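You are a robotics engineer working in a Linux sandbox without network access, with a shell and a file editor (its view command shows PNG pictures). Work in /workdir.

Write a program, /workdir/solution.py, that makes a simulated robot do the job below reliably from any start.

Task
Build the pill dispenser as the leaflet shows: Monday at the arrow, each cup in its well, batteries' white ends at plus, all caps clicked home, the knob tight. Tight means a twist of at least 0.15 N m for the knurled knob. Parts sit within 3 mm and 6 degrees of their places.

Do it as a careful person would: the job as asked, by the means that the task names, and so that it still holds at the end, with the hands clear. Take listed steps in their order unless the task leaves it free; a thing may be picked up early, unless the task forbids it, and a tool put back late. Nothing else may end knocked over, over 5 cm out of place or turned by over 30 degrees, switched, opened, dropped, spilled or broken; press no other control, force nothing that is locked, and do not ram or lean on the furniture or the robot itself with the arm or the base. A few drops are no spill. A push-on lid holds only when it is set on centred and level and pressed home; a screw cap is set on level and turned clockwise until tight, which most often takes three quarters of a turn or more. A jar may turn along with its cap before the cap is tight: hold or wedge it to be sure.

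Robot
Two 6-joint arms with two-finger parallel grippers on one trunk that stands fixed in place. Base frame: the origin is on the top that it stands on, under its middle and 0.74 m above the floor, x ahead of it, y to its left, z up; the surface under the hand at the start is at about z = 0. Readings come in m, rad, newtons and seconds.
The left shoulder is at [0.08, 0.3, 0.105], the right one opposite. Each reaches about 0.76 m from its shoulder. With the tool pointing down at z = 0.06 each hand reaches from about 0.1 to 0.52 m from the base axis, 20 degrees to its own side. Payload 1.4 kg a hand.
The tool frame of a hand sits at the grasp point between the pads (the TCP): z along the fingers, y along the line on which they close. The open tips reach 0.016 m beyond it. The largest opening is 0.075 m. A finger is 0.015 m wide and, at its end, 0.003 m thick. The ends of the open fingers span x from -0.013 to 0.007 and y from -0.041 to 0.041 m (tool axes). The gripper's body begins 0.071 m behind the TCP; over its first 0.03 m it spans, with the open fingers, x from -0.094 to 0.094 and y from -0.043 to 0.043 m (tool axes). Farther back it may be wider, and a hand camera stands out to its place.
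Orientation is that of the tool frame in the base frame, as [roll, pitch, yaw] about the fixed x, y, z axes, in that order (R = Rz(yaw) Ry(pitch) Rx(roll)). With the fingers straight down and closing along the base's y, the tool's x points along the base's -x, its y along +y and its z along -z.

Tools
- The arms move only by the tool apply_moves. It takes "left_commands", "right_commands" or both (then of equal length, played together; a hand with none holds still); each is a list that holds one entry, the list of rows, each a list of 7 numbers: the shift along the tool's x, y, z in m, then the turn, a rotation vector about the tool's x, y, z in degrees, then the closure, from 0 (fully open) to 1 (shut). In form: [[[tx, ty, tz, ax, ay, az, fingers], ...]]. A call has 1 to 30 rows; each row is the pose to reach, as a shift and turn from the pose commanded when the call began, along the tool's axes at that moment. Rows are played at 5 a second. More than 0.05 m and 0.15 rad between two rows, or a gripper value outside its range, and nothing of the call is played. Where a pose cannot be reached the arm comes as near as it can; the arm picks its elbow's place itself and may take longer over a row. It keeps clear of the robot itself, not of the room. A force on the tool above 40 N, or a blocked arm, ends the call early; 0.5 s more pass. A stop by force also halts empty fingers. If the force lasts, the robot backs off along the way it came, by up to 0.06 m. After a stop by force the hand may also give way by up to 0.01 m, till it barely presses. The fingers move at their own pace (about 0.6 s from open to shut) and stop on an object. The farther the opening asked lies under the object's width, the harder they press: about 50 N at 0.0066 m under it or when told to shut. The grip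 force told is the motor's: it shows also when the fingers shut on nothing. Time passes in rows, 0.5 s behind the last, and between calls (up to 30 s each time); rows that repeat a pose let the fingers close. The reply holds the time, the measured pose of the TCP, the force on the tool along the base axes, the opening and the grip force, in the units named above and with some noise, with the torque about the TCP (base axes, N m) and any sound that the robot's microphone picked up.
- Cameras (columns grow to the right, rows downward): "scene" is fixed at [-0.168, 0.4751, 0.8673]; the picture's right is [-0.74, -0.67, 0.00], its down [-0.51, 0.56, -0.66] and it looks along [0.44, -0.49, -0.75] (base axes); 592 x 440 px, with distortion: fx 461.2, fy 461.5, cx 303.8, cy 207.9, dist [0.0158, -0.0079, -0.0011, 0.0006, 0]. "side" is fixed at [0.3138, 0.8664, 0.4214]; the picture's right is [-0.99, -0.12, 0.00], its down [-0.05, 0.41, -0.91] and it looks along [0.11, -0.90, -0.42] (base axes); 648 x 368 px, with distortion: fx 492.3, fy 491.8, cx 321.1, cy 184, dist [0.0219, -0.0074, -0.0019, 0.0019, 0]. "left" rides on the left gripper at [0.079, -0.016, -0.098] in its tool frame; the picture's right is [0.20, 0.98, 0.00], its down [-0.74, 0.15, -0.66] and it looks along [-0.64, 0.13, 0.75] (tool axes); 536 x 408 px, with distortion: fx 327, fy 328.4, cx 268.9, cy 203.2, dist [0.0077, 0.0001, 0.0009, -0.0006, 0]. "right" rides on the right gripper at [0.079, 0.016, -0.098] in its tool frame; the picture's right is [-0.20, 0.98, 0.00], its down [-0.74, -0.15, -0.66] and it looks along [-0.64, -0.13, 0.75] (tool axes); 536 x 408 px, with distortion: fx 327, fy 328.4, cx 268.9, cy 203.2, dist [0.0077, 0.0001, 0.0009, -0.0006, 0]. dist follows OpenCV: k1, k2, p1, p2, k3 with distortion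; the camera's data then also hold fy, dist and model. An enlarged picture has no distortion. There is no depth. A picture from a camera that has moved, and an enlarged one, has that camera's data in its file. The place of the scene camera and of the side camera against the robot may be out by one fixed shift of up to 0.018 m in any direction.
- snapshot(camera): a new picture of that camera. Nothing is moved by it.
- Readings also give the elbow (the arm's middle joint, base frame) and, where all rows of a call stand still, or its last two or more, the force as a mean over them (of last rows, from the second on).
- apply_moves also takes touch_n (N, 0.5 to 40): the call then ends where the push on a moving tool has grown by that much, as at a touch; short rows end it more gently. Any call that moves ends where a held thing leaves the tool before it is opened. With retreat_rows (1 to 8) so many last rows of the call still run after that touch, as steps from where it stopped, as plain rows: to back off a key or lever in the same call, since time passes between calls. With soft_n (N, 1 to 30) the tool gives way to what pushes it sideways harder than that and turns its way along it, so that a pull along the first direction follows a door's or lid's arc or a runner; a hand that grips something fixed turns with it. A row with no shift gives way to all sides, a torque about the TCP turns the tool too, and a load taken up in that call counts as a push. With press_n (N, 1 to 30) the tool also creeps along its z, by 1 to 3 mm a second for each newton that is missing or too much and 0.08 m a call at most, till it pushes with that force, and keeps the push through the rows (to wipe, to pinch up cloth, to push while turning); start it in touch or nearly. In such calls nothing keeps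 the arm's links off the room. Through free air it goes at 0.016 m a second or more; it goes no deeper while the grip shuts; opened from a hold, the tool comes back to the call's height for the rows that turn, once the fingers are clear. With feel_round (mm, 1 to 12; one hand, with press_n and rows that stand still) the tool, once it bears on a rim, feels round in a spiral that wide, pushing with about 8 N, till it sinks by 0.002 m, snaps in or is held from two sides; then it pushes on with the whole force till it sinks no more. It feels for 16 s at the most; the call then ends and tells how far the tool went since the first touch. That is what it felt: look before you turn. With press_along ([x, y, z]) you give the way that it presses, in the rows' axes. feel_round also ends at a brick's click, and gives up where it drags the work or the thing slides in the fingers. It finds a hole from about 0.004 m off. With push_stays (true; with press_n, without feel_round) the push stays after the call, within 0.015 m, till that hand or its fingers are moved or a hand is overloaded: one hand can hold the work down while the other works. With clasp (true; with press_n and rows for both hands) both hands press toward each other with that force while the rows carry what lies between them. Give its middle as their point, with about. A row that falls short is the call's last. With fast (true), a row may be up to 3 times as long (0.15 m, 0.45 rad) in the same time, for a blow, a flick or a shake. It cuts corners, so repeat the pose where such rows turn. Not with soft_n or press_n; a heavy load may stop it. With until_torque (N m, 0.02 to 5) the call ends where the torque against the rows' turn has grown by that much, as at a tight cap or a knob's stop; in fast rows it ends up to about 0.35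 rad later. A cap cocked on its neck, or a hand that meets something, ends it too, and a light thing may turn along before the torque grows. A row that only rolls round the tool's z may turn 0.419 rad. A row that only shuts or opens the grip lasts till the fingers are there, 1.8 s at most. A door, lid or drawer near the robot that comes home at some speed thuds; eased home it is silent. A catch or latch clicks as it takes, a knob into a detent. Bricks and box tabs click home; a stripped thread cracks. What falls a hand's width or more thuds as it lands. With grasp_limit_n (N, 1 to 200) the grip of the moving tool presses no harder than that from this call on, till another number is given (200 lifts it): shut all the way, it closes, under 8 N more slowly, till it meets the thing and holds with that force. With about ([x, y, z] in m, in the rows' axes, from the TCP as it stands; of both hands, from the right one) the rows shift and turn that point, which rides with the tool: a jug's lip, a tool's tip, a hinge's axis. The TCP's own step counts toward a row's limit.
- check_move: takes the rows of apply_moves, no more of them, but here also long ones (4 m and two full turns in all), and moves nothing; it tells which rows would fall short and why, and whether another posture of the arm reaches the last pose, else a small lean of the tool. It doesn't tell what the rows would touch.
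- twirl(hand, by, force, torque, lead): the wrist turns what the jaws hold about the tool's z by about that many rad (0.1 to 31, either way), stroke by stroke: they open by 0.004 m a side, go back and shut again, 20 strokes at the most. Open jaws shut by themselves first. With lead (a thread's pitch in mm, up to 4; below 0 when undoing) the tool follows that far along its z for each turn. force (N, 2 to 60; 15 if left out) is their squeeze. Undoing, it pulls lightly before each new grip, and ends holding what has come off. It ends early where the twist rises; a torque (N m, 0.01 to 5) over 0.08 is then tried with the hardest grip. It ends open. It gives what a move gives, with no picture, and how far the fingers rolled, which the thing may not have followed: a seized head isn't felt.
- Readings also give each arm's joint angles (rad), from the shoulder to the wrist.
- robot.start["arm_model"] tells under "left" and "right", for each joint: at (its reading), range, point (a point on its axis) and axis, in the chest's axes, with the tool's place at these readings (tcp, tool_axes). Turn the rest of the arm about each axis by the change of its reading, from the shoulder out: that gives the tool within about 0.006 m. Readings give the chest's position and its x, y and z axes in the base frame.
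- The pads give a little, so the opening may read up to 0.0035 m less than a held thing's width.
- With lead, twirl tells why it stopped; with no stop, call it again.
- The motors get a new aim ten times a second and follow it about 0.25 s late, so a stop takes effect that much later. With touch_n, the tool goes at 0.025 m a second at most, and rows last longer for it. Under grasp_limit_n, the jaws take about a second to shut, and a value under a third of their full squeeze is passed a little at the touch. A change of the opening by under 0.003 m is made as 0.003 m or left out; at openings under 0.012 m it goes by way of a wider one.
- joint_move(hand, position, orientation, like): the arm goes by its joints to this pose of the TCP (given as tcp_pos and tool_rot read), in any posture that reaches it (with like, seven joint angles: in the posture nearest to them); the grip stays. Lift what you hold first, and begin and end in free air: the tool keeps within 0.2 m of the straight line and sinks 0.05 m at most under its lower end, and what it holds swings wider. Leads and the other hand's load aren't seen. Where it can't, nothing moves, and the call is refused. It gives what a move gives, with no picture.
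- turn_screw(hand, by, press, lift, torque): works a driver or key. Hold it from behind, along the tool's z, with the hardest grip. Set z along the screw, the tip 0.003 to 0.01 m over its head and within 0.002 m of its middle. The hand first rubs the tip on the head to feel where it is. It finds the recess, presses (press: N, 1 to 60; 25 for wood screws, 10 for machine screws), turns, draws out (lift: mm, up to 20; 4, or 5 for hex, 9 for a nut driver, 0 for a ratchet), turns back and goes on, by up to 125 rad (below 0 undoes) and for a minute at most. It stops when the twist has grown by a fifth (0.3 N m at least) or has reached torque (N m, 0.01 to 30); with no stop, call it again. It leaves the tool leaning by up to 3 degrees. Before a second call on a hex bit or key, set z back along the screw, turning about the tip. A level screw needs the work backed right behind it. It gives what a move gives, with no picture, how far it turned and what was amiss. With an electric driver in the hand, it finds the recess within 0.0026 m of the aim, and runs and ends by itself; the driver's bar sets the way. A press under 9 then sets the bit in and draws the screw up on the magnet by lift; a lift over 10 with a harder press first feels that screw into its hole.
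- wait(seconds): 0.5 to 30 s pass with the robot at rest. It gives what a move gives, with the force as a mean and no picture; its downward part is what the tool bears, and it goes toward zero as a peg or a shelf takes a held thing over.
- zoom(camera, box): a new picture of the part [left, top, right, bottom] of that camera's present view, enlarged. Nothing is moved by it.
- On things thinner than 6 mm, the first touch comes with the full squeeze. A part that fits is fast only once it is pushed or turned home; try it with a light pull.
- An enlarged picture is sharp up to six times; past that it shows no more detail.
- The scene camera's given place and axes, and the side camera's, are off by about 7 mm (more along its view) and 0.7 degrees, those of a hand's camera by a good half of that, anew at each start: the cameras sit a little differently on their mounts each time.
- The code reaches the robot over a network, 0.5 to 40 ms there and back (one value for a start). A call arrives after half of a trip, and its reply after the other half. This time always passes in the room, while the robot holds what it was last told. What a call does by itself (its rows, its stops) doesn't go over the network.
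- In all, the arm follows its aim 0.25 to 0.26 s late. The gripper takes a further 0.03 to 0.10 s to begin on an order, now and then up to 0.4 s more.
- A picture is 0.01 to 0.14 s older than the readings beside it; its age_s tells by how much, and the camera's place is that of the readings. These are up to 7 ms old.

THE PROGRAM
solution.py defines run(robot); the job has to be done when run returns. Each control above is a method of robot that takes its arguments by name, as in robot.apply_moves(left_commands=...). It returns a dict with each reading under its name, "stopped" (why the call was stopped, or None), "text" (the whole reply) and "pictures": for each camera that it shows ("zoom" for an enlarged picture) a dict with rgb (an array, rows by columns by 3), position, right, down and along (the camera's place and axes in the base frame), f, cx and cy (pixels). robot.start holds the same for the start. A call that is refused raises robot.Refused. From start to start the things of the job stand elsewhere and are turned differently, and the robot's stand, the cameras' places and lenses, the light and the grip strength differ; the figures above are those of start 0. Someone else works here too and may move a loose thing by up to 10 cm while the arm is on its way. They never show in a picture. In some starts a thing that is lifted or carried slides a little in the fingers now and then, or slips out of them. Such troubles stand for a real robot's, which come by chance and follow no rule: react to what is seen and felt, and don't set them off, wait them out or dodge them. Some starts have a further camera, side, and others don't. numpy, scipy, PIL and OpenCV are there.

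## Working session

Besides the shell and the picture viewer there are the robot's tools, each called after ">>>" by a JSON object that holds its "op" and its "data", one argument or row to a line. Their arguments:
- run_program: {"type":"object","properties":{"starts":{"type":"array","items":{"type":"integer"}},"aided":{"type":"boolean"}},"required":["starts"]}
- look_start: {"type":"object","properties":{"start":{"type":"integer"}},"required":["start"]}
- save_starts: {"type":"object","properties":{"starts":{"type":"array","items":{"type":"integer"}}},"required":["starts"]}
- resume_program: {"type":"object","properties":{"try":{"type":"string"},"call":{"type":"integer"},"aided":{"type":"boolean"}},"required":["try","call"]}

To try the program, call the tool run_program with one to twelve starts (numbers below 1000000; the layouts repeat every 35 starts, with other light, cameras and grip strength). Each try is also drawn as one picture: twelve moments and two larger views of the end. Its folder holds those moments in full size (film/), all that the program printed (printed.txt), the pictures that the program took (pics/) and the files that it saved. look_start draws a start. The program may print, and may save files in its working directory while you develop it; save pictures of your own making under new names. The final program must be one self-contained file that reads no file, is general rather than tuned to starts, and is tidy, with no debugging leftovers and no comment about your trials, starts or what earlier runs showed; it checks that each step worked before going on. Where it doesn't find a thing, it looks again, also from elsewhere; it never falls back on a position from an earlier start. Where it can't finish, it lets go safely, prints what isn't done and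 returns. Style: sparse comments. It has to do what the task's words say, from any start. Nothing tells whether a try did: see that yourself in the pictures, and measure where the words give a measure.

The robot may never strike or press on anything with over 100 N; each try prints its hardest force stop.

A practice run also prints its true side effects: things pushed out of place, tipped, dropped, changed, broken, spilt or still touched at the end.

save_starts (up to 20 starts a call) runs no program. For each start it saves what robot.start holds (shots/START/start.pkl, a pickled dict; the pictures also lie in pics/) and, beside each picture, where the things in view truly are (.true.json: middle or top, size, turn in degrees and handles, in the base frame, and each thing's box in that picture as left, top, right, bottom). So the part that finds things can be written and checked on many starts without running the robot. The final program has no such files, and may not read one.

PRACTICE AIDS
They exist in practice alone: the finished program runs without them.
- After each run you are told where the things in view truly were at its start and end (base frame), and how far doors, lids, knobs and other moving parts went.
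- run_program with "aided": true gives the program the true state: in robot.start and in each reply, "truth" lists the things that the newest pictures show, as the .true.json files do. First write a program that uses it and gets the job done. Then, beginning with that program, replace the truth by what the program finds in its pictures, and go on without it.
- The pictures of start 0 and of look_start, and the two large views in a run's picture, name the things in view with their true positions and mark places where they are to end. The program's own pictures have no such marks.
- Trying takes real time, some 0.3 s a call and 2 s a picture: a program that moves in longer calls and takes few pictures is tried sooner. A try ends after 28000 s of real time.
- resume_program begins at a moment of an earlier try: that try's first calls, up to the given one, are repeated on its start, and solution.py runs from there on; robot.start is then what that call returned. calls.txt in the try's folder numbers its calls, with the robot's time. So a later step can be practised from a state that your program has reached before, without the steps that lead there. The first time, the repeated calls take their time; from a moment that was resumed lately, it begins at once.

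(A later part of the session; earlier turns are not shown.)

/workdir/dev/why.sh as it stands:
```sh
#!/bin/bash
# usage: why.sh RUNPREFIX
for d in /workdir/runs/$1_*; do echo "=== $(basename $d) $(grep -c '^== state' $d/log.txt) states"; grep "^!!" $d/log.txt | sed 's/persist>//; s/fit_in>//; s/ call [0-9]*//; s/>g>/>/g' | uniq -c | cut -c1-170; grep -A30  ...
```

>>> {"op": "run_program", "data": {
  "starts": [56,57,58,59,61,62,63,64,65,66,68,69],
  "aided": true
}}

```text
start 56: the program ran to its end; ended at 1094 s after 1586 calls; force stops 0; side effects: none; picture: runs/036_start56/film.png
truly, at the start (base frame, m): dispenser base middle [0.337, -0.197, 0.05], turned -92.0 degrees; monday dose cup middle [0.345, -0.449, 0.016], turned -4.0 degrees; tuesday dose cup middle [0.128, -0.166, 0.016], turned -144.0 degrees; wednesday dose cup middle [0.156, -0.483, 0.016], turned 147.0 degrees; thursday dose cup middle [0.349, -0.341, 0.016], turned -78.0 degrees; friday dose cup middle [0.215, -0.352, 0.016], turned -66.0 degrees; saturday dose cup middle [0.226, -0.478, 0.016], turned 146.0 degrees; sunday dose cup middle [0.158, -0.307, 0.016], turned 147.0 degrees; cup wheel middle [0.412, 0.04, 0.015], turned -48.0 degrees; dispenser cover middle [0.533, -0.54, 0.029], turned 111.0 degrees; cover washer middle [0.441, -0.384, 0.013], turned -101.0 degrees; dispenser battery middle [0.177, 0.181, 0.007], turned -154.0 degrees; dispenser battery middle [0.103, 0.059, 0.007], turned 49.0 degrees; battery hatch middle [0.234, 0.074, 0.011], turned -70.0 degrees; alarm lens middle [0.342, 0.207, 0.012], turned -139.0 degrees; window lid middle [0.186, -0.053, 0.012], turned 86.0 degrees
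truly, at the end (base frame, m): dispenser base middle [0.337, -0.197, 0.05], turned -92.0 degrees; monday dose cup middle [0.322, -0.196, 0.05], turned 18.0 degrees; tuesday dose cup middle [0.341, -0.24, 0.05], turned -178.0 degrees; wednesday dose cup middle [0.387, -0.253, 0.05], turned 152.0 degrees; thursday dose cup middle [0.427, -0.225, 0.05], turned 19.0 degrees; friday dose cup middle [0.429, -0.177, 0.05], turned 11.0 degrees; saturday dose cup middle [0.392, -0.146, 0.05], turned -146.0 degrees; sunday dose cup middle [0.345, -0.154, 0.05], turned -14.0 degrees; cup wheel middle [0.377, -0.199, 0.045], turned -93.0 degrees; dispenser cover middle [0.371, -0.198, 0.057], turned -91.0 degrees; cover washer middle [0.377, -0.199, 0.087], turned -71.0 degrees; dispenser battery middle [0.257, -0.159, 0.037], turned -91.0 degrees; battery hatch middle [0.242, -0.159, 0.038], turned -92.0 degrees; alarm lens middle [0.254, -0.245, 0.04], turned -111.0 degrees; window lid middle [0.322, -0.197, 0.082], turned -1.0 degrees; knurled knob middle [0.377, -0.198, 0.098], turned 86.0 degrees

start 57: the program ran to its end; ended at 1167 s after 1671 calls; force stops 0; side effects: none; picture: runs/036_start57/film.png
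truly, at the start (base frame, m): dispenser base middle [0.36, -0.08, 0.05], turned -90.0 degrees; monday dose cup middle [0.245, -0.309, 0.016], turned -40.0 degrees; tuesday dose cup middle [0.155, -0.197, 0.016], turned 4.0 degrees; wednesday dose cup middle [0.18, -0.456, 0.016], turned -149.0 degrees; thursday dose cup middle [0.398, -0.277, 0.016], turned -90.0 degrees; friday dose cup middle [0.153, -0.264, 0.016], turned 9.0 degrees; saturday dose cup middle [0.348, -0.354, 0.016], turned -66.0 degrees; sunday dose cup middle [0.276, -0.251, 0.016], turned -70.0 degrees; cup wheel middle [0.388, 0.159, 0.015], turned -69.0 degrees; dispenser cover middle [0.479, -0.409, 0.029], turned 178.0 degrees; cover washer middle [0.484, -0.23, 0.013], turned -91.0 degrees; dispenser battery middle [0.221, 0.288, 0.007], turned -76.0 degrees; dispenser battery middle [0.2, 0.049, 0.007], turned -3.0 degrees; battery hatch middle [0.116, 0.097, 0.011], turned -74.0 degrees; alarm lens middle [0.198, 0.381, 0.012], turned -7.0 degrees; window lid middle [0.456, 0.38, 0.012], turned -35.0 degrees
truly, at the end (base frame, m): dispenser base middle [0.361, -0.078, 0.05], turned -90.0 degrees; monday dose cup middle [0.345, -0.079, 0.05], turned -31.0 degrees; tuesday dose cup middle [0.367, -0.122, 0.05], turned -7.0 degrees; wednesday dose cup middle [0.413, -0.132, 0.05], turned -110.0 degrees; thursday dose cup middle [0.45, -0.103, 0.05], turned -80.0 degrees; friday dose cup middle [0.45, -0.055, 0.05], turned -41.0 degrees; saturday dose cup middle [0.413, -0.025, 0.05], turned 5.0 degrees; sunday dose cup middle [0.366, -0.036, 0.05], turned -38.0 degrees; cup wheel middle [0.4, -0.079, 0.045], turned -89.0 degrees; dispenser cover middle [0.394, -0.079, 0.057],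 turned -90.0 degrees; dispenser battery middle [0.279, -0.043, 0.037], turned -89.0 degrees; dispenser battery middle [0.25, -0.043, 0.037], turned -90.0 degrees; battery hatch middle [0.264, -0.043, 0.038], turned -90.0 degrees; alarm lens middle [0.279, -0.129, 0.04], turned -178.0 degrees; window lid middle [0.345, -0.079, 0.082], turned -179.0 degrees; knurled knob middle [0.401, -0.078, 0.098], turned -53.0 degrees

start 58: the program ran to its end; ended at 1184 s after 1768 calls; force stops 0; side effects: none; picture: runs/036_start58/film.png
truly, at the start (base frame, m): dispenser base middle [0.368, -0.088, 0.05], turned -88.0 degrees; monday dose cup middle [0.285, -0.361, 0.016], turned -101.0 degrees; tuesday dose cup middle [0.185, -0.131, 0.016], turned 143.0 degrees; wednesday dose cup middle [0.219, -0.413, 0.016], turned -157.0 degrees; thursday dose cup middle [0.432, -0.234, 0.016], turned 173.0 degrees; friday dose cup middle [0.154, -0.268, 0.016], turned 111.0 degrees; saturday dose cup middle [0.342, -0.458, 0.016], turned 32.0 degrees; sunday dose cup middle [0.277, -0.236, 0.016], turned 162.0 degrees; cup wheel middle [0.4, 0.146, 0.015], turned -39.0 degrees; dispenser cover middle [0.511, -0.413, 0.029], turned -92.0 degrees; cover washer middle [0.351, -0.306, 0.013], turned -114.0 degrees; dispenser battery middle [0.113, -0.059, 0.007], turned -26.0 degrees; dispenser battery middle [0.178, -0.021, 0.007], turned 129.0 degrees; battery hatch middle [0.231, 0.108, 0.011], turned 110.0 degrees; alarm lens middle [0.104, 0.141, 0.012], turned 11.0 degrees; window lid middle [0.325, 0.319, 0.012], turned -50.0 degrees
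truly, at the end (base frame, m): dispenser base middle [0.369, -0.085, 0.05], turned -87.0 degrees; monday dose cup middle [0.354, -0.085, 0.05], turned -30.0 degrees; tuesday dose cup middle [0.375, -0.128, 0.05], turned 103.0 degrees; wednesday dose cup middle [0.422, -0.138, 0.05], turned 164.0 degrees; thursday dose cup middle [0.459, -0.108, 0.05], turned -108.0 degrees; friday dose cup middle [0.459, -0.059, 0.05], turned 60.0 degrees; saturday dose cup middle [0.421, -0.03, 0.05], turned 102.0 degrees; sunday dose cup middle [0.374, -0.041, 0.05], turned -128.0 degrees; cup wheel middle [0.409, -0.084, 0.045], turned -89.0 degrees; dispenser cover middle [0.403, -0.084, 0.057], turned -88.0 degrees; dispenser battery middle [0.257, -0.055, 0.037], turned -87.0 degrees; dispenser battery middle [0.286, -0.053, 0.037], turned -87.0 degrees; battery hatch middle [0.272, -0.054, 0.038], turned 93.0 degrees; alarm lens middle [0.29, -0.139, 0.04], turned -127.0 degrees; window lid middle [0.353, -0.086, 0.082], turned -88.0 degrees; knurled knob middle [0.409, -0.083, 0.098], turned 29.0 degrees

start 59: the program ran to its end; ended at 1165 s after 1647 calls; force stops 0; side effects: none; picture: runs/036_start59/film.png
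truly, at the start (base frame, m): dispenser base middle [0.36, -0.18, 0.05], turned -90.0 degrees; monday dose cup middle [0.278, -0.426, 0.016], turned 95.0 degrees; tuesday dose cup middle [0.143, -0.417, 0.016], turned -151.0 degrees; wednesday dose cup middle [0.341, -0.437, 0.016], turned 107.0 degrees; thursday dose cup middle [0.334, -0.367, 0.016], turned -72.0 degrees; friday dose cup middle [0.243, -0.37, 0.016], turned -1.0 degrees; saturday dose cup middle [0.332, -0.525, 0.016], turned -103.0 degrees; sunday dose cup middle [0.387, -0.314, 0.016], turned 7.0 degrees; cup wheel middle [0.415, 0.045, 0.015], turned -50.0 degrees; dispenser cover middle [0.503, -0.544, 0.029], turned -12.0 degrees; cover washer middle [0.456, -0.347, 0.013], turned -62.0 degrees; dispenser battery middle [0.236, 0.09, 0.007], turned -86.0 degrees; dispenser battery middle [0.087, 0.054, 0.007], turned -41.0 degrees; battery hatch middle [0.088, -0.158, 0.011], turned -19.0 degrees; alarm lens middle [0.162, -0.009, 0.012], turned 93.0 degrees; window lid middle [0.273, 0.289, 0.012], turned 116.0 degrees
truly, at the end (base frame, m): dispenser base middle [0.36, -0.18, 0.05], turned -90.0 degrees; monday dose cup middle [0.345, -0.179, 0.05], turned -96.0 degrees; tuesday dose cup middle [0.364, -0.223, 0.05], turned -173.0 degrees; wednesday dose cup middle [0.411, -0.234, 0.05], turned 154.0 degrees; thursday dose cup middle [0.45, -0.206, 0.05], turned 15.0 degrees; friday dose cup middle [0.45, -0.157, 0.05], turned 68.0 degrees; saturday dose cup middle [0.414, -0.127, 0.05], turned -44.0 degrees; sunday dose cup middle [0.367, -0.136, 0.05], turned 105.0 degrees; cup wheel middle [0.4, -0.18, 0.045], turned -91.0 degrees; dispenser cover middle [0.393, -0.18, 0.057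], turned -90.0 degrees; cover washer middle [0.4, -0.18, 0.087], turned -30.0 degrees; dispenser battery middle [0.249, -0.144, 0.037], turned -90.0 degrees; dispenser battery middle [0.278, -0.144, 0.037], turned -90.0 degrees; battery hatch middle [0.264, -0.144, 0.038], turned 90.0 degrees; alarm lens middle [0.278, -0.23, 0.04], turned 43.0 degrees; window lid middle [0.343, -0.18, 0.082], turned 0.0 degrees

start 61: the program ran to its end; ended at 1115 s after 1612 calls; force stops 0; side effects: none; picture: runs/036_start61/film.png
truly, at the start (base frame, m): dispenser base middle [0.36, -0.18, 0.05], turned -90.0 degrees; monday dose cup middle [0.339, -0.406, 0.016], turned -113.0 degrees; tuesday dose cup middle [0.165, -0.392, 0.016], turned -15.0 degrees; wednesday dose cup middle [0.207, -0.501, 0.016], turned 158.0 degrees; thursday dose cup middle [0.361, -0.326, 0.016], turned -121.0 degrees; friday dose cup middle [0.264, -0.46, 0.016], turned 148.0 degrees; saturday dose cup middle [0.267, -0.562, 0.016], turned 161.0 degrees; sunday dose cup middle [0.249, -0.333, 0.016], turned -96.0 degrees; cup wheel middle [0.415, 0.045, 0.015], turned -50.0 degrees; dispenser cover middle [0.482, -0.542, 0.029], turned 167.0 degrees; cover washer middle [0.43, -0.319, 0.013], turned -76.0 degrees; dispenser battery middle [0.366, 0.303, 0.007], turned -5.0 degrees; dispenser battery middle [0.11, -0.011, 0.007], turned -82.0 degrees; battery hatch middle [0.086, 0.13, 0.011], turned 159.0 degrees; alarm lens middle [0.585, 0.159, 0.012], turned -49.0 degrees; window lid middle [0.162, 0.19, 0.012], turned 180.0 degrees
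truly, at the end (base frame, m): dispenser base middle [0.36, -0.18, 0.05], turned -90.0 degrees; monday dose cup middle [0.345, -0.18, 0.05], turned 7.0 degrees; tuesday dose cup middle [0.366, -0.223, 0.05], turned -55.0 degrees; wednesday dose cup middle [0.412, -0.234, 0.05], turned -114.0 degrees; thursday dose cup middle [0.45, -0.205, 0.05], turned -132.0 degrees; friday dose cup middle [0.45, -0.156, 0.05], turned -172.0 degrees; saturday dose cup middle [0.413, -0.126, 0.05], turned -119.0 degrees; sunday dose cup middle [0.366, -0.137, 0.05], turned -36.0 degrees; cup wheel middle [0.4, -0.18, 0.045], turned -90.0 degrees; dispenser cover middle [0.394, -0.181, 0.057], turned -90.0 degrees; cover washer middle [0.4, -0.181, 0.087], turned -49.0 degrees; dispenser battery middle [0.249, -0.145, 0.037], turned -90.0 degrees; dispenser battery middle [0.278, -0.145, 0.037], turned -90.0 degrees; battery hatch middle [0.264, -0.145, 0.038], turned -90.0 degrees; alarm lens middle [0.278, -0.231, 0.04], turned -109.0 degrees; window lid middle [0.344, -0.181, 0.082], turned 90.0 degrees

start 62: the program ran to its end; ended at 1483 s after 3020 calls; force stops 0; side effects: none; picture: runs/036_start62/film.png
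truly, at the start (base frame, m): dispenser base middle [0.342, 0.021, 0.05], turned -89.0 degrees; monday dose cup middle [0.302, -0.2, 0.016], turned 75.0 degrees; tuesday dose cup middle [0.143, -0.137, 0.016], turned -142.0 degrees; wednesday dose cup middle [0.281, -0.274, 0.016], turned -63.0 degrees; thursday dose cup middle [0.369, -0.116, 0.016], turned 55.0 degrees; friday dose cup middle [0.144, -0.228, 0.016], turned 72.0 degrees; saturday dose cup middle [0.224, -0.363, 0.016], turned 38.0 degrees; sunday dose cup middle [0.307, -0.122, 0.016], turned -93.0 degrees; cup wheel middle [0.412, 0.261, 0.015], turned -43.0 degrees; dispenser cover middle [0.543, -0.355, 0.029], turned 41.0 degrees; cover washer middle [0.478, -0.147, 0.013], turned -99.0 degrees; dispenser battery middle [0.128, 0.044, 0.007], turned -12.0 degrees; dispenser battery middle [0.322, 0.454, 0.007], turned -91.0 degrees; battery hatch middle [0.236, 0.27, 0.011], turned -122.0 degrees; alarm lens middle [0.277, 0.501, 0.012], turned 136.0 degrees; window lid middle [0.179, 0.377, 0.012], turned 151.0 degrees
truly, at the end (base frame, m): dispenser base middle [0.3, 0.072, 0.05], turned -91.0 degrees; tuesday dose cup middle [0.306, 0.028, 0.05], turned -109.0 degrees; wednesday dose cup middle [0.352, 0.018, 0.05], turned -83.0 degrees; saturday dose cup middle [0.353, 0.126, 0.05], turned -161.0 degrees; sunday dose cup middle [0.306, 0.115, 0.05], turned -143.0 degrees; cup wheel middle [0.34, 0.071, 0.045], turned -90.0 degrees; dispenser cover middle [0.334, 0.071, 0.057], turned -91.0 degrees; dispenser battery middle [0.191, 0.11, 0.037], turned -91.0 degrees; dispenser battery middle [0.22, 0.11, 0.038], turned -91.0 degrees; battery hatch middle [0.205, 0.11, 0.038],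 turned 89.0 degrees; alarm lens middle [0.217, 0.024, 0.04], turned 125.0 degrees; window lid middle [0.179, 0.377, 0.012], turned 151.0 degrees; knurled knob middle [0.42, 0.221, 0.01], turned 96.0 degrees; new walker wheel middle [0.255, 0.62, 0.017], turned -90.0 degrees; worn walker wheel middle [0.247, 0.777, 0.017], turned -70.0 degrees; scrap tray middle [0.435, 0.625, 0.018], turned -90.0 degrees
Gave up, as the knob doesn't go in. Not done: fit the knob, tighten the knob, fit the window lid

start 63: the program ran to its end; ended at 1084 s after 1601 calls; force stops 0; side effects: none; picture: runs/036_start63/film.png
truly, at the start (base frame, m): dispenser base middle [0.358, 0.116, 0.05], turned -91.0 degrees; monday dose cup middle [0.231, -0.115, 0.016], turned 14.0 degrees; tuesday dose cup middle [0.168, -0.003, 0.016], turned -179.0 degrees; wednesday dose cup middle [0.062, -0.09, 0.016], turned 15.0 degrees; thursday dose cup middle [0.311, -0.061, 0.016], turned -103.0 degrees; friday dose cup middle [0.127, -0.098, 0.016], turned -162.0 degrees; saturday dose cup middle [0.117, -0.171, 0.016], turned 1.0 degrees; sunday dose cup middle [0.242, -0.033, 0.016], turned -97.0 degrees; cup wheel middle [0.415, 0.345, 0.015], turned -50.0 degrees; dispenser cover middle [0.388, -0.247, 0.029], turned 100.0 degrees; cover washer middle [0.464, -0.057, 0.013], turned -96.0 degrees; dispenser battery middle [0.283, 0.536, 0.007], turned 121.0 degrees; dispenser battery middle [0.228, 0.364, 0.007], turned -89.0 degrees; battery hatch middle [0.073, 0.126, 0.011], turned -61.0 degrees; alarm lens middle [0.429, 0.518, 0.012], turned -120.0 degrees; window lid middle [0.512, 0.546, 0.012], turned -123.0 degrees
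truly, at the end (base frame, m): dispenser base middle [0.358, 0.116, 0.05], turned -91.0 degrees; monday dose cup middle [0.342, 0.118, 0.05], turned 43.0 degrees; tuesday dose cup middle [0.361, 0.073, 0.05], turned -142.0 degrees; wednesday dose cup middle [0.408, 0.061, 0.05], turned 0.0 degrees; thursday dose cup middle [0.447, 0.089, 0.05], turned -76.0 degrees; friday dose cup middle [0.448, 0.137, 0.05], turned -96.0 degrees; saturday dose cup middle [0.413, 0.17, 0.05], turned 82.0 degrees; sunday dose cup middle [0.365, 0.161, 0.05], turned -39.0 degrees; cup wheel middle [0.398, 0.115, 0.045], turned -93.0 degrees; dispenser cover middle [0.391, 0.115, 0.057], turned -91.0 degrees; cover washer middle [0.398, 0.116, 0.087], turned -97.0 degrees; dispenser battery middle [0.248, 0.153, 0.037], turned -91.0 degrees; dispenser battery middle [0.277, 0.153, 0.037], turned -91.0 degrees; battery hatch middle [0.262, 0.153, 0.038], turned -91.0 degrees; alarm lens middle [0.275, 0.067, 0.04], turned 169.0 degrees; window lid middle [0.341, 0.115, 0.082], turned 180.0 degrees

start 64: the program ran to its end; ended at 1257 s after 1790 calls; force stops 0; side effects: none; picture: runs/036_start64/film.png
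truly, at the start (base frame, m): dispenser base middle [0.374, -0.081, 0.05], turned 90.0 degrees; monday dose cup middle [0.32, -0.322, 0.016], turned -94.0 degrees; tuesday dose cup middle [0.111, -0.124, 0.016], turned 146.0 degrees; wednesday dose cup middle [0.243, -0.389, 0.016], turned -63.0 degrees; thursday dose cup middle [0.357, -0.218, 0.016], turned -95.0 degrees; friday dose cup middle [0.132, -0.203, 0.016], turned -80.0 degrees; saturday dose cup middle [0.358, -0.504, 0.016], turned 21.0 degrees; sunday dose cup middle [0.282, -0.216, 0.016], turned -81.0 degrees; cup wheel middle [0.415, 0.145, 0.015], turned -50.0 degrees; dispenser cover middle [0.518, -0.448, 0.029], turned -111.0 degrees; cover washer middle [0.451, -0.243, 0.013], turned -71.0 degrees; dispenser battery middle [0.285, 0.352, 0.007], turned -152.0 degrees; dispenser battery middle [0.19, 0.054, 0.007], turned 143.0 degrees; battery hatch middle [0.136, 0.151, 0.011], turned -115.0 degrees; alarm lens middle [0.234, 0.144, 0.012], turned 6.0 degrees; window lid middle [0.448, 0.311, 0.012], turned 89.0 degrees
truly, at the end (base frame, m): dispenser base middle [0.374, -0.08, 0.05], turned 89.0 degrees; monday dose cup middle [0.389, -0.081, 0.05], turned -149.0 degrees; tuesday dose cup middle [0.368, -0.037, 0.05], turned -166.0 degrees; wednesday dose cup middle [0.322, -0.026, 0.05], turned 26.0 degrees; thursday dose cup middle [0.284, -0.055, 0.05], turned 5.0 degrees; friday dose cup middle [0.283, -0.104, 0.05], turned 70.0 degrees; saturday dose cup middle [0.321, -0.134, 0.05], turned 11.0 degrees; sunday dose cup middle [0.368, -0.123, 0.05], turned -82.0 degrees; cup wheel middle [0.334, -0.08, 0.045], turned 90.0 degrees; dispenser cover middle [0.341, -0.08, 0.057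], turned 89.0 degrees; dispenser battery middle [0.455, -0.117, 0.037], turned 89.0 degrees; dispenser battery middle [0.484, -0.118, 0.037], turned 89.0 degrees; battery hatch middle [0.469, -0.118, 0.038], turned -91.0 degrees; alarm lens middle [0.456, -0.031, 0.04], turned -16.0 degrees; window lid middle [0.39, -0.081, 0.082], turned -1.0 degrees; knurled knob middle [0.334, -0.08, 0.098], turned -59.0 degrees

start 65: the program ran to its end; ended at 1072 s after 1594 calls; force stops 0; side effects: none; picture: runs/036_start65/film.png
truly, at the start (base frame, m): dispenser base middle [0.36, -0.18, 0.05], turned -90.0 degrees; monday dose cup middle [0.33, -0.407, 0.016], turned -68.0 degrees; tuesday dose cup middle [0.173, -0.224, 0.016], turned 78.0 degrees; wednesday dose cup middle [0.159, -0.485, 0.016], turned 158.0 degrees; thursday dose cup middle [0.359, -0.337, 0.016], turned -82.0 degrees; friday dose cup middle [0.26, -0.402, 0.016], turned 1.0 degrees; saturday dose cup middle [0.353, -0.551, 0.016], turned -9.0 degrees; sunday dose cup middle [0.222, -0.322, 0.016], turned -80.0 degrees; cup wheel middle [0.368, 0.056, 0.015], turned -46.0 degrees; dispenser cover middle [0.509, -0.553, 0.029], turned -62.0 degrees; cover washer middle [0.464, -0.318, 0.013], turned -81.0 degrees; dispenser battery middle [0.1, -0.131, 0.007], turned 13.0 degrees; dispenser battery middle [0.108, -0.036, 0.007], turned 131.0 degrees; battery hatch middle [0.522, 0.246, 0.011], turned 63.0 degrees; alarm lens middle [0.169, -0.053, 0.012], turned 106.0 degrees; window lid middle [0.24, 0.241, 0.012], turned 169.0 degrees
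truly, at the end (base frame, m): dispenser base middle [0.36, -0.18, 0.05], turned -90.0 degrees; monday dose cup middle [0.345, -0.18, 0.05], turned 51.0 degrees; tuesday dose cup middle [0.366, -0.223, 0.05], turned 97.0 degrees; wednesday dose cup middle [0.412, -0.234, 0.05], turned -113.0 degrees; thursday dose cup middle [0.451, -0.204, 0.05], turned -3.0 degrees; friday dose cup middle [0.45, -0.156, 0.05], turned 52.0 degrees; saturday dose cup middle [0.413, -0.127, 0.05], turned 31.0 degrees; sunday dose cup middle [0.366, -0.137, 0.05], turned 0.0 degrees; cup wheel middle [0.4, -0.18, 0.045], turned -90.0 degrees; dispenser cover middle [0.393, -0.18, 0.057], turned -90.0 degrees; cover washer middle [0.4, -0.18, 0.087], turned -48.0 degrees; dispenser battery middle [0.279, -0.144, 0.037], turned -90.0 degrees; dispenser battery middle [0.25, -0.144, 0.037], turned -90.0 degrees; battery hatch middle [0.264, -0.144, 0.038], turned -90.0 degrees; alarm lens middle [0.278, -0.23, 0.04], turned 46.0 degrees; window lid middle [0.344, -0.18, 0.082], turned 179.0 degrees

start 66: the program ran to its end; ended at 1152 s after 1697 calls; force stops 0; side effects: none; picture: runs/036_start66/film.png
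truly, at the start (base frame, m): dispenser base middle [0.36, 0.018, 0.05], turned -97.0 degrees; monday dose cup middle [0.234, -0.179, 0.016], turned 33.0 degrees; tuesday dose cup middle [0.291, -0.209, 0.016], turned -84.0 degrees; wednesday dose cup middle [0.237, -0.382, 0.016], turned 35.0 degrees; thursday dose cup middle [0.399, -0.126, 0.016], turned -74.0 degrees; friday dose cup middle [0.262, -0.312, 0.016], turned -136.0 degrees; saturday dose cup middle [0.345, -0.38, 0.016], turned 101.0 degrees; sunday dose cup middle [0.294, -0.141, 0.016], turned 109.0 degrees; cup wheel middle [0.328, 0.259, 0.015], turned 92.0 degrees; dispenser cover middle [0.548, -0.299, 0.029], turned -109.0 degrees; cover washer middle [0.481, -0.129, 0.013], turned -93.0 degrees; dispenser battery middle [0.338, 0.464, 0.007], turned 54.0 degrees; dispenser battery middle [0.177, 0.038, 0.007], turned -55.0 degrees; battery hatch middle [0.143, 0.173, 0.011], turned 17.0 degrees; window lid middle [0.526, 0.395, 0.012], turned -150.0 degrees; knurled knob middle [0.385, 0.387, 0.01], turned 58.0 degrees
truly, at the end (base frame, m): dispenser base middle [0.361, 0.019, 0.05], turned -97.0 degrees; monday dose cup middle [0.345, 0.017, 0.05], turned 60.0 degrees; tuesday dose cup middle [0.364, -0.027, 0.05], turned 2.0 degrees; wednesday dose cup middle [0.41, -0.04, 0.05], turned 161.0 degrees; thursday dose cup middle [0.449, -0.012, 0.05], turned -105.0 degrees; friday dose cup middle [0.452, 0.037, 0.05], turned -170.0 degrees; saturday dose cup middle [0.416, 0.068, 0.05], turned -103.0 degrees; sunday dose cup middle [0.368, 0.059, 0.05], turned 105.0 degrees; cup wheel middle [0.4, 0.014, 0.045], turned -93.0 degrees; dispenser cover middle [0.394, 0.015, 0.057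], turned -97.0 degrees; cover washer middle [0.4, 0.014, 0.087], turned -69.0 degrees; dispenser battery middle [0.284, 0.064, 0.037], turned -96.0 degrees; dispenser battery middle [0.255, 0.068, 0.037], turned -97.0 degrees; battery hatch middle [0.27, 0.066, 0.038], turned -97.0 degrees; alarm lens middle [0.273, -0.021, 0.04], turned 89.0 degrees; window lid middle [0.345, 0.021, 0.082], turned 174.0 degrees

start 68: the program ran to its end; ended at 2756 s after 4777 calls; force stops 0; side effects: none; picture: runs/036_start68/film.png
truly, at the start (base frame, m): dispenser base middle [0.373, -0.272, 0.05], turned -91.0 degrees; monday dose cup middle [0.214, -0.523, 0.016], turned -80.0 degrees; tuesday dose cup middle [0.142, -0.336, 0.016], turned 167.0 degrees; wednesday dose cup middle [0.029, -0.463, 0.016], turned 33.0 degrees; thursday dose cup middle [0.281, -0.466, 0.016], turned -65.0 degrees; friday dose cup middle [0.299, -0.545, 0.016], turned 177.0 degrees; saturday dose cup middle [0.189, -0.601, 0.016], turned -52.0 degrees; sunday dose cup middle [0.324, -0.409, 0.016], turned -20.0 degrees; cup wheel middle [0.38, -0.064, 0.015], turned -179.0 degrees; dispenser cover middle [0.488, -0.629, 0.029], turned -46.0 degrees; cover washer middle [0.453, -0.418, 0.013], turned -121.0 degrees; dispenser battery middle [0.181, -0.26, 0.007], turned 78.0 degrees; dispenser battery middle [0.108, 0.052, 0.007], turned -116.0 degrees; battery hatch middle [0.162, -0.113, 0.011], turned -127.0 degrees; alarm lens middle [0.179, 0.152, 0.012], turned -64.0 degrees; window lid middle [0.498, 0.169, 0.012], turned -100.0 degrees
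truly, at the end (base frame, m): dispenser base middle [0.372, -0.273, 0.05], turned -91.0 degrees; monday dose cup middle [0.357, -0.271, 0.05], turned 19.0 degrees; tuesday dose cup middle [0.376, -0.315, 0.05], turned 116.0 degrees; wednesday dose cup middle [0.422, -0.327, 0.05], turned 81.0 degrees; thursday dose cup middle [0.461, -0.3, 0.05], turned 3.0 degrees; friday dose cup middle [0.462, -0.251, 0.05], turned -124.0 degrees; saturday dose cup middle [0.427, -0.22, 0.05], turned 27.0 degrees; sunday dose cup middle [0.379, -0.229, 0.05], turned -11.0 degrees; cup wheel middle [0.412, -0.273, 0.045], turned -92.0 degrees; dispenser cover middle [0.405, -0.275, 0.057], turned -72.0 degrees; cover washer middle [0.412, -0.273, 0.087], turned -100.0 degrees; dispenser battery middle [0.291, -0.236, 0.037], turned -91.0 degrees; dispenser battery middle [0.262, -0.236, 0.037], turned -91.0 degrees; battery hatch middle [0.276, -0.236, 0.038], turned -90.0 degrees; alarm lens middle [0.289, -0.322, 0.04], turned -144.0 degrees; window lid middle [0.264, -0.054, 0.012], turned 178.0 degrees
Gave up, as the window lid doesn't go in. Not done: fit the window lid

start 69: the program ran to its end; ended at 1059 s after 1631 calls; force stops 0; side effects: none; picture: runs/036_start69/film.png
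truly, at the start (base frame, m): dispenser base middle [0.366, 0.095, 0.05], turned -95.0 degrees; monday dose cup middle [0.3, -0.133, 0.016], turned -26.0 degrees; tuesday dose cup middle [0.221, -0.205, 0.016], turned 110.0 degrees; wednesday dose cup middle [0.365, -0.271, 0.016], turned 161.0 degrees; thursday dose cup middle [0.381, -0.078, 0.016], turned -105.0 degrees; friday dose cup middle [0.257, -0.042, 0.016], turned 99.0 degrees; saturday dose cup middle [0.285, -0.236, 0.016], turned -87.0 degrees; sunday dose cup middle [0.319, -0.057, 0.016], turned 18.0 degrees; cup wheel middle [0.364, 0.312, 0.015], turned -83.0 degrees; dispenser cover middle [0.531, -0.267, 0.029], turned 121.0 degrees; cover washer middle [0.466, -0.059, 0.013], turned -111.0 degrees; dispenser battery middle [0.219, 0.451, 0.007], turned -143.0 degrees; dispenser battery middle [0.236, 0.545, 0.007], turned 137.0 degrees; battery hatch middle [0.163, -0.025, 0.011], turned 64.0 degrees; alarm lens middle [0.201, 0.35, 0.012], turned 160.0 degrees; window lid middle [0.541, 0.442, 0.012], turned 5.0 degrees
truly, at the end (base frame, m): dispenser base middle [0.366, 0.095, 0.05], turned -94.0 degrees; monday dose cup middle [0.351, 0.096, 0.05], turned 0.0 degrees; tuesday dose cup middle [0.369, 0.052, 0.05], turned -154.0 degrees; wednesday dose cup middle [0.414, 0.037, 0.05], turned 124.0 degrees; thursday dose cup middle [0.454, 0.064, 0.05], turned -69.0 degrees; friday dose cup middle [0.458, 0.112, 0.05], turned 145.0 degrees; saturday dose cup middle [0.422, 0.145, 0.05], turned 54.0 degrees; sunday dose cup middle [0.375, 0.138, 0.05], turned 55.0 degrees; cup wheel middle [0.406, 0.092, 0.045], turned -94.0 degrees; dispenser cover middle [0.4, 0.093, 0.057], turned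 -94.0 degrees; dispenser battery middle [0.259, 0.139, 0.037], turned -95.0 degrees; dispenser battery middle [0.288, 0.137, 0.037], turned -95.0 degrees; battery hatch middle [0.273, 0.138, 0.038], turned 86.0 degrees; alarm lens middle [0.281, 0.052, 0.04], turned 51.0 degrees; window lid middle [0.351, 0.096, 0.082], turned -3.0 degrees; knurled knob middle [0.406, 0.092, 0.098], turned -72.0 degrees
```

```bash
cd /workdir; dev/why.sh 036; grep -h "catch up" runs/036_start56/log.txt | cut -c1-90 | tail -12
```

```text
=== 036_start56 18 states
=== 036_start57 18 states
=== 036_start58 18 states
      1 !! Trouble('something is in the way') fetch>grasp>approach
=== 036_start59 18 states
      1 !! Trouble('something is in the way') fetch>grasp>approach
      1 !! Lost('the battery hatch is not where it was') fetch>take_anyhow>grasp>sight_part
      1 !! Lost('the cover is not where it was') fetch>rise>glide>follow>follow>play
=== 036_start61 18 states
=== 036_start62 15 states
      1 !! Lost('the knob is not where it was') fetch>rise>glide>follow>follow>play
      8 !! Trouble("the knob doesn't go in") insert
=== 036_start63 18 states
      1 !! Lost('the cover is not where it was') insert>travel>play
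      1 !! Trouble('missed the knob') tighten>shut
=== 036_start64 18 states
      1 !! Lost('the Monday cup is not where it was') fetch>grasp>sight_part
=== 036_start65 18 states
=== 036_start66 18 states
      1 !! Trouble("the hand doesn't get to its place") insert>centre
=== 036_start68 17 states
      9 !! Trouble("the window lid doesn't go in") insert
=== 036_start69 18 states
      1 !! Lost('the cup wheel is not where it was') fetch>grasp>sight_part
  catch up right 0.45 [  0.7   1.2  -0.4 |  0.1 -0.1   0.1]
  catch up right 0.30 [  0.7  -1.4  -1.1 | -0.0  0.3  -0.4]
  catch up right 0.19 [  0.5  -2.7  -1.7 | -0.4  0.4  -0.0]
  catch up right 0.12 [ -0.2   0.3   0.3 | -0.1  0.0   0.1]
  catch up right 0.10 [  0.1  -1.2  -5.4 | -0.7  0.7  -0.1]
  catch up left 0.45 [  0.7  -4.0   4.3 |  0.2 -0.6  -1.2]
  catch up left 0.30 [ -2.8  -0.0  -1.1 |  0.5  0.1  -0.2]
  catch up left 0.19 [ -2.1  -3.1   1.2 | -0.5  0.3   0.2]
  catch up right 0.10 [  0.5   3.4   2.7 |  0.4 -0.3   0.3]
  catch up right 0.70 [ -1.9  -0.4  -1.7 |  0.4  0.0   0.4]
  catch up right 0.45 [ -1.6  -1.0   1.0 | -0.2  0.4   0.4]
  catch up right 0.30 [  0.0   2.0   0.1 | -0.1 -0.1  -0.1]
```

```bash
cd /workdir && awk '/^== state 11 /,/^== state 13 /' runs/036_start68/log.txt | cut -c1-170 | head -90
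```

```text
== state 11 call 991 t 611
  995 refit cover 0.58 n 571 [  0.0   0.0  -0.0 | -0.0 -0.0  -0.1]
## cover right tilt 36 shunned 0 final True call 997 t 616 real 1499 cpu 126
  1001 refit cover 0.58 n 502 [  0.8   3.2   3.1 | -0.6  0.4   0.2]
  1009 lower True to 15.5 [ -0.9  -0.7  15.4 |  0.1 -0.2   0.1] [-0.2  0.9 -1. ]
  1010 refit cover 0.56 n 604 [ -0.6  -1.5   0.8 | -0.7  0.4  -0.1]
  1016 lower True to 1.5 [  0.6   0.2   2.5 | -0.2 -0.0   0.0] [-3.6  3.4  0.2]
  1022 refit cover 0.56 n 615 [  0.1  -0.5  -0.2 | -0.7  0.5  -0.1]
  took: gap 28.1 grip vs plan [  2.2  -0.5   2.4 |  0.7  0.5  -0.2]
  catch up right 0.10 [ -2.3   1.7  -5.8 |  0.4  1.5   0.6]
  1028 grip 0.64 n 491 [  0.1  -0.0  -0.0 |  0.0  0.1   0.0] gap 28.1
  1028 grip loose 0.64 n 491 [  0.1  -0.0  -0.1 |  0.0  0.1   0.0] gap 28.1
  1028 refit base 0.54 n 190 [ -0.9  -2.7  -1.0 | -0.1  0.0   0.1]
    seen rel [  0.2   5.1  81.2 |  0.7  1.2   0.6] TRUE [  1.5   2.8  77.0 |  0.0  0.0   2.0]
  1038 lower True to 33.5 [ -0.9   0.5  33.0 |  0.4  0.4   0.1] [ 0.6  0.5 -2.3]
  1039 grip 0.63 n 480 [  0.0  -0.0   0.0 |  0.0  0.0   0.0] gap 28.1
  1039 grip loose 0.63 n 480 [  0.0  -0.0   0.0 |  0.0  0.0   0.0] gap 28.1
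  1039 refit base 0.47 n 392 [  0.8  -0.5   0.9 |  0.3  0.0  -0.1]
    seen rel [ -2.3   1.8  32.4 | -0.0  0.3   0.3] TRUE [ -1.5  -0.2  31.0 |  0.0  0.0   2.0]
  1069 lower False to -6.5 [ -0.6   1.6   6.7 |  0.3 -0.0   0.4] [2.6 1.6 1.9]
  1081 lower True to 33.5 [ -0.1  -0.2  32.1 |  0.0  0.2   0.1] [0.8 1.2 0.6]
  1082 grip 0.40 n 452 [  1.9  -1.1  -0.9 |  0.7  2.3  -0.5] gap 26.6
  1082 grip loose 0.49 n 451 [  1.5  -1.0  -0.7 | -3.8  3.0  -6.4] gap 26.6
  1082 refit base 0.46 n 404 [ -0.1   0.2  -0.1 |  0.3  0.1  -0.0]
    seen rel [ -2.7   0.7  32.2 |  1.1  2.1   0.2] TRUE [  1.3  -1.5  25.0 |  0.0  0.0  17.0]
  1090 lower False to -6.5 [  2.0  -0.3  31.3 | -0.2 -0.6   0.2] [0.5 0.8 3.4]
  1094 lower True to 33.5 [  1.0  -0.1  34.7 | -0.0 -0.2   0.2] [-0.1  0.8  0.1]
  1095 grip 0.48 n 495 [ -0.4   0.1   0.2 |  0.2  0.7  -0.1] gap 26.6
  1095 grip loose 0.50 n 476 [ -0.5   0.0   0.3 | -0.7  0.8  -1.1] gap 26.6
  1095 refit base 0.47 n 381 [ -0.2   0.8  -0.3 |  0.1  0.2   0.2]
    seen rel [  1.4  -0.8  35.5 |  0.5  0.4  -0.0] TRUE [  3.3  -2.5  34.0 |  0.0  0.0  17.0]
  1103 lower False to -6.5 [  2.4  -0.5  31.4 | -0.3 -0.8   0.0] [1.9 1.8 5.5]
  1107 lower True to 33.5 [  0.2  -0.3  33.4 | -0.1  0.0   0.1] [2.6 1.2 0.7]
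  1108 grip 0.49 n 497 [  0.3  -0.1  -0.2 |  0.1  0.5  -0.1] gap 26.6
  1108 grip loose 0.60 n 479 [  0.5  -0.1  -0.5 | -9.4  1.0 -11.5] gap 26.6
  1108 refit base 0.49 n 387 [  0.0   0.8   0.2 |  0.2  0.1   0.1]
    seen rel [ -0.5  -1.0  33.4 |  0.1  0.5   0.0] TRUE [  1.3  -2.5  32.0 |  0.0  0.0  17.0]
  1138 lower False to -6.5 [  0.8   0.6   0.3 | -0.1 -0.2   0.3] [-0.2  0.9  5.2]
  1145 grip 0.44 n 373 [  0.3   0.5  -0.3 | -0.3  0.4   0.3] gap 26.3
  1145 grip loose 0.46 n 352 [  0.3   0.5  -0.3 | -2.0  0.5  -1.7] gap 26.3
  1145 refit base 0.35 n 473 [ -0.1  -1.0   0.3 |  0.2  0.2  -0.4]
    seen rel [ -1.9   1.8   0.2 |  0.1  0.2   0.3] TRUE [  0.2   0.7   0.0 |  0.0  0.0  19.0]
  1151 refit cover 0.56 n 281 [ -2.2   2.5   0.7 | -0.1  0.1   0.7]
  stays True
  done TRUE [  0.2   0.7   0.0 |  0.0  0.0  19.0]
== state 12 call 1151 t 698
## washer right tilt 12 shunned 0 final True call 1153 t 698 real 1698 cpu 133
  1157 refit washer stand 0.82 n 326 [  1.1  -2.3   1.1 |  0.1  0.3   0.0]
  1157 refit washer 0.89 n 162 [  0.1   0.0  -0.0 |  0.0  0.0  -0.0]
  1169 lower True to 11.0 [ -0.2   0.2  11.4 | -0.2 -0.1   0.0] [0.6 0.1 1.9]
  1170 refit washer stand 0.79 n 373 [  1.4   0.2   0.0 | -0.0  0.2   0.1]
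  1170 refit washer 0.86 n 208 [  0.4  -0.2  -0.3 | -0.0  0.0   0.0]
  1174 lower True to 1.5 [  0.6  -1.0   2.2 | -0.5 -0.0  -0.0] [-1.  -0.1  0.3]
  1180 refit washer 0.83 n 181 [  0.9  -0.1   0.5 |  1.2 -0.2   0.0]
  took: gap 24.5 grip vs plan [ -0.6   0.2   0.7 | -1.1  0.3   0.1]
  1187 grip 0.86 n 119 [  0.1  -0.0   0.0 | -0.1  0.1   0.0] gap 24.5
  1187 grip loose 0.86 n 118 [  0.4   0.1  -0.5 | -0.3  0.4  -0.1] gap 24.5
  1187 refit base 0.55 n 620 [ -2.5   2.1   0.8 | -0.3  0.1  -0.3]
    seen rel [ -1.4  -3.6  33.6 |  0.5 -0.7   0.0] TRUE [  3.0  -1.2  34.0 |  0.0  0.0 -10.0]
  1193 lower True to 17.5 [ -0.2  -1.0  16.7 | -0.3  0.1  -0.1] [-1.  -1.2  1. ]
  1195 grip 0.86 n 147 [  0.0   0.0  -0.1 | -0.1  0.0   0.0] gap 24.5
  1195 grip loose 0.86 n 147 [  0.4   0.1  -0.5 | -0.3  0.3  -0.3] gap 24.5
  1195 refit base 0.55 n 505 [  0.4   0.2  -0.4 | -0.4  0.0   1.0]
    seen rel [ -1.7   0.3  17.3 |  0.2  0.0  -1.2] TRUE [ -1.0  -0.3  17.0 |  0.0  0.0 -10.0]
  1207 lower True to 2.5 [  0.8  -0.5   5.6 |  0.0 -0.2  -0.1] [-1.7  0.   1.7]
  1209 grip 0.89 n 120 [  0.0   0.0  -0.0 | -0.0  0.0   0.0] gap 24.5
  1209 grip loose 0.89 n 122 [  0.7   0.2  -1.0 | -0.2  0.5  -0.7] gap 24.5
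  1209 refit base 0.52 n 466 [  0.2  -1.1  -0.1 | -0.1  0.3  -1.2]
    seen rel [  0.6   0.1   5.7 | -0.7  0.2   1.0] TRUE [ -0.0   1.7   6.0 |  0.0  0.0  -9.0]
  1215 refit washer 0.83 n 166 [ -0.1  -0.1  -0.1 |  0.0  0.1  -0.0]
  stays True
  done TRUE [  1.0   0.7  -0.0 |  0.0  0.0  -9.0]
== state 13 call 1215 t 727
```

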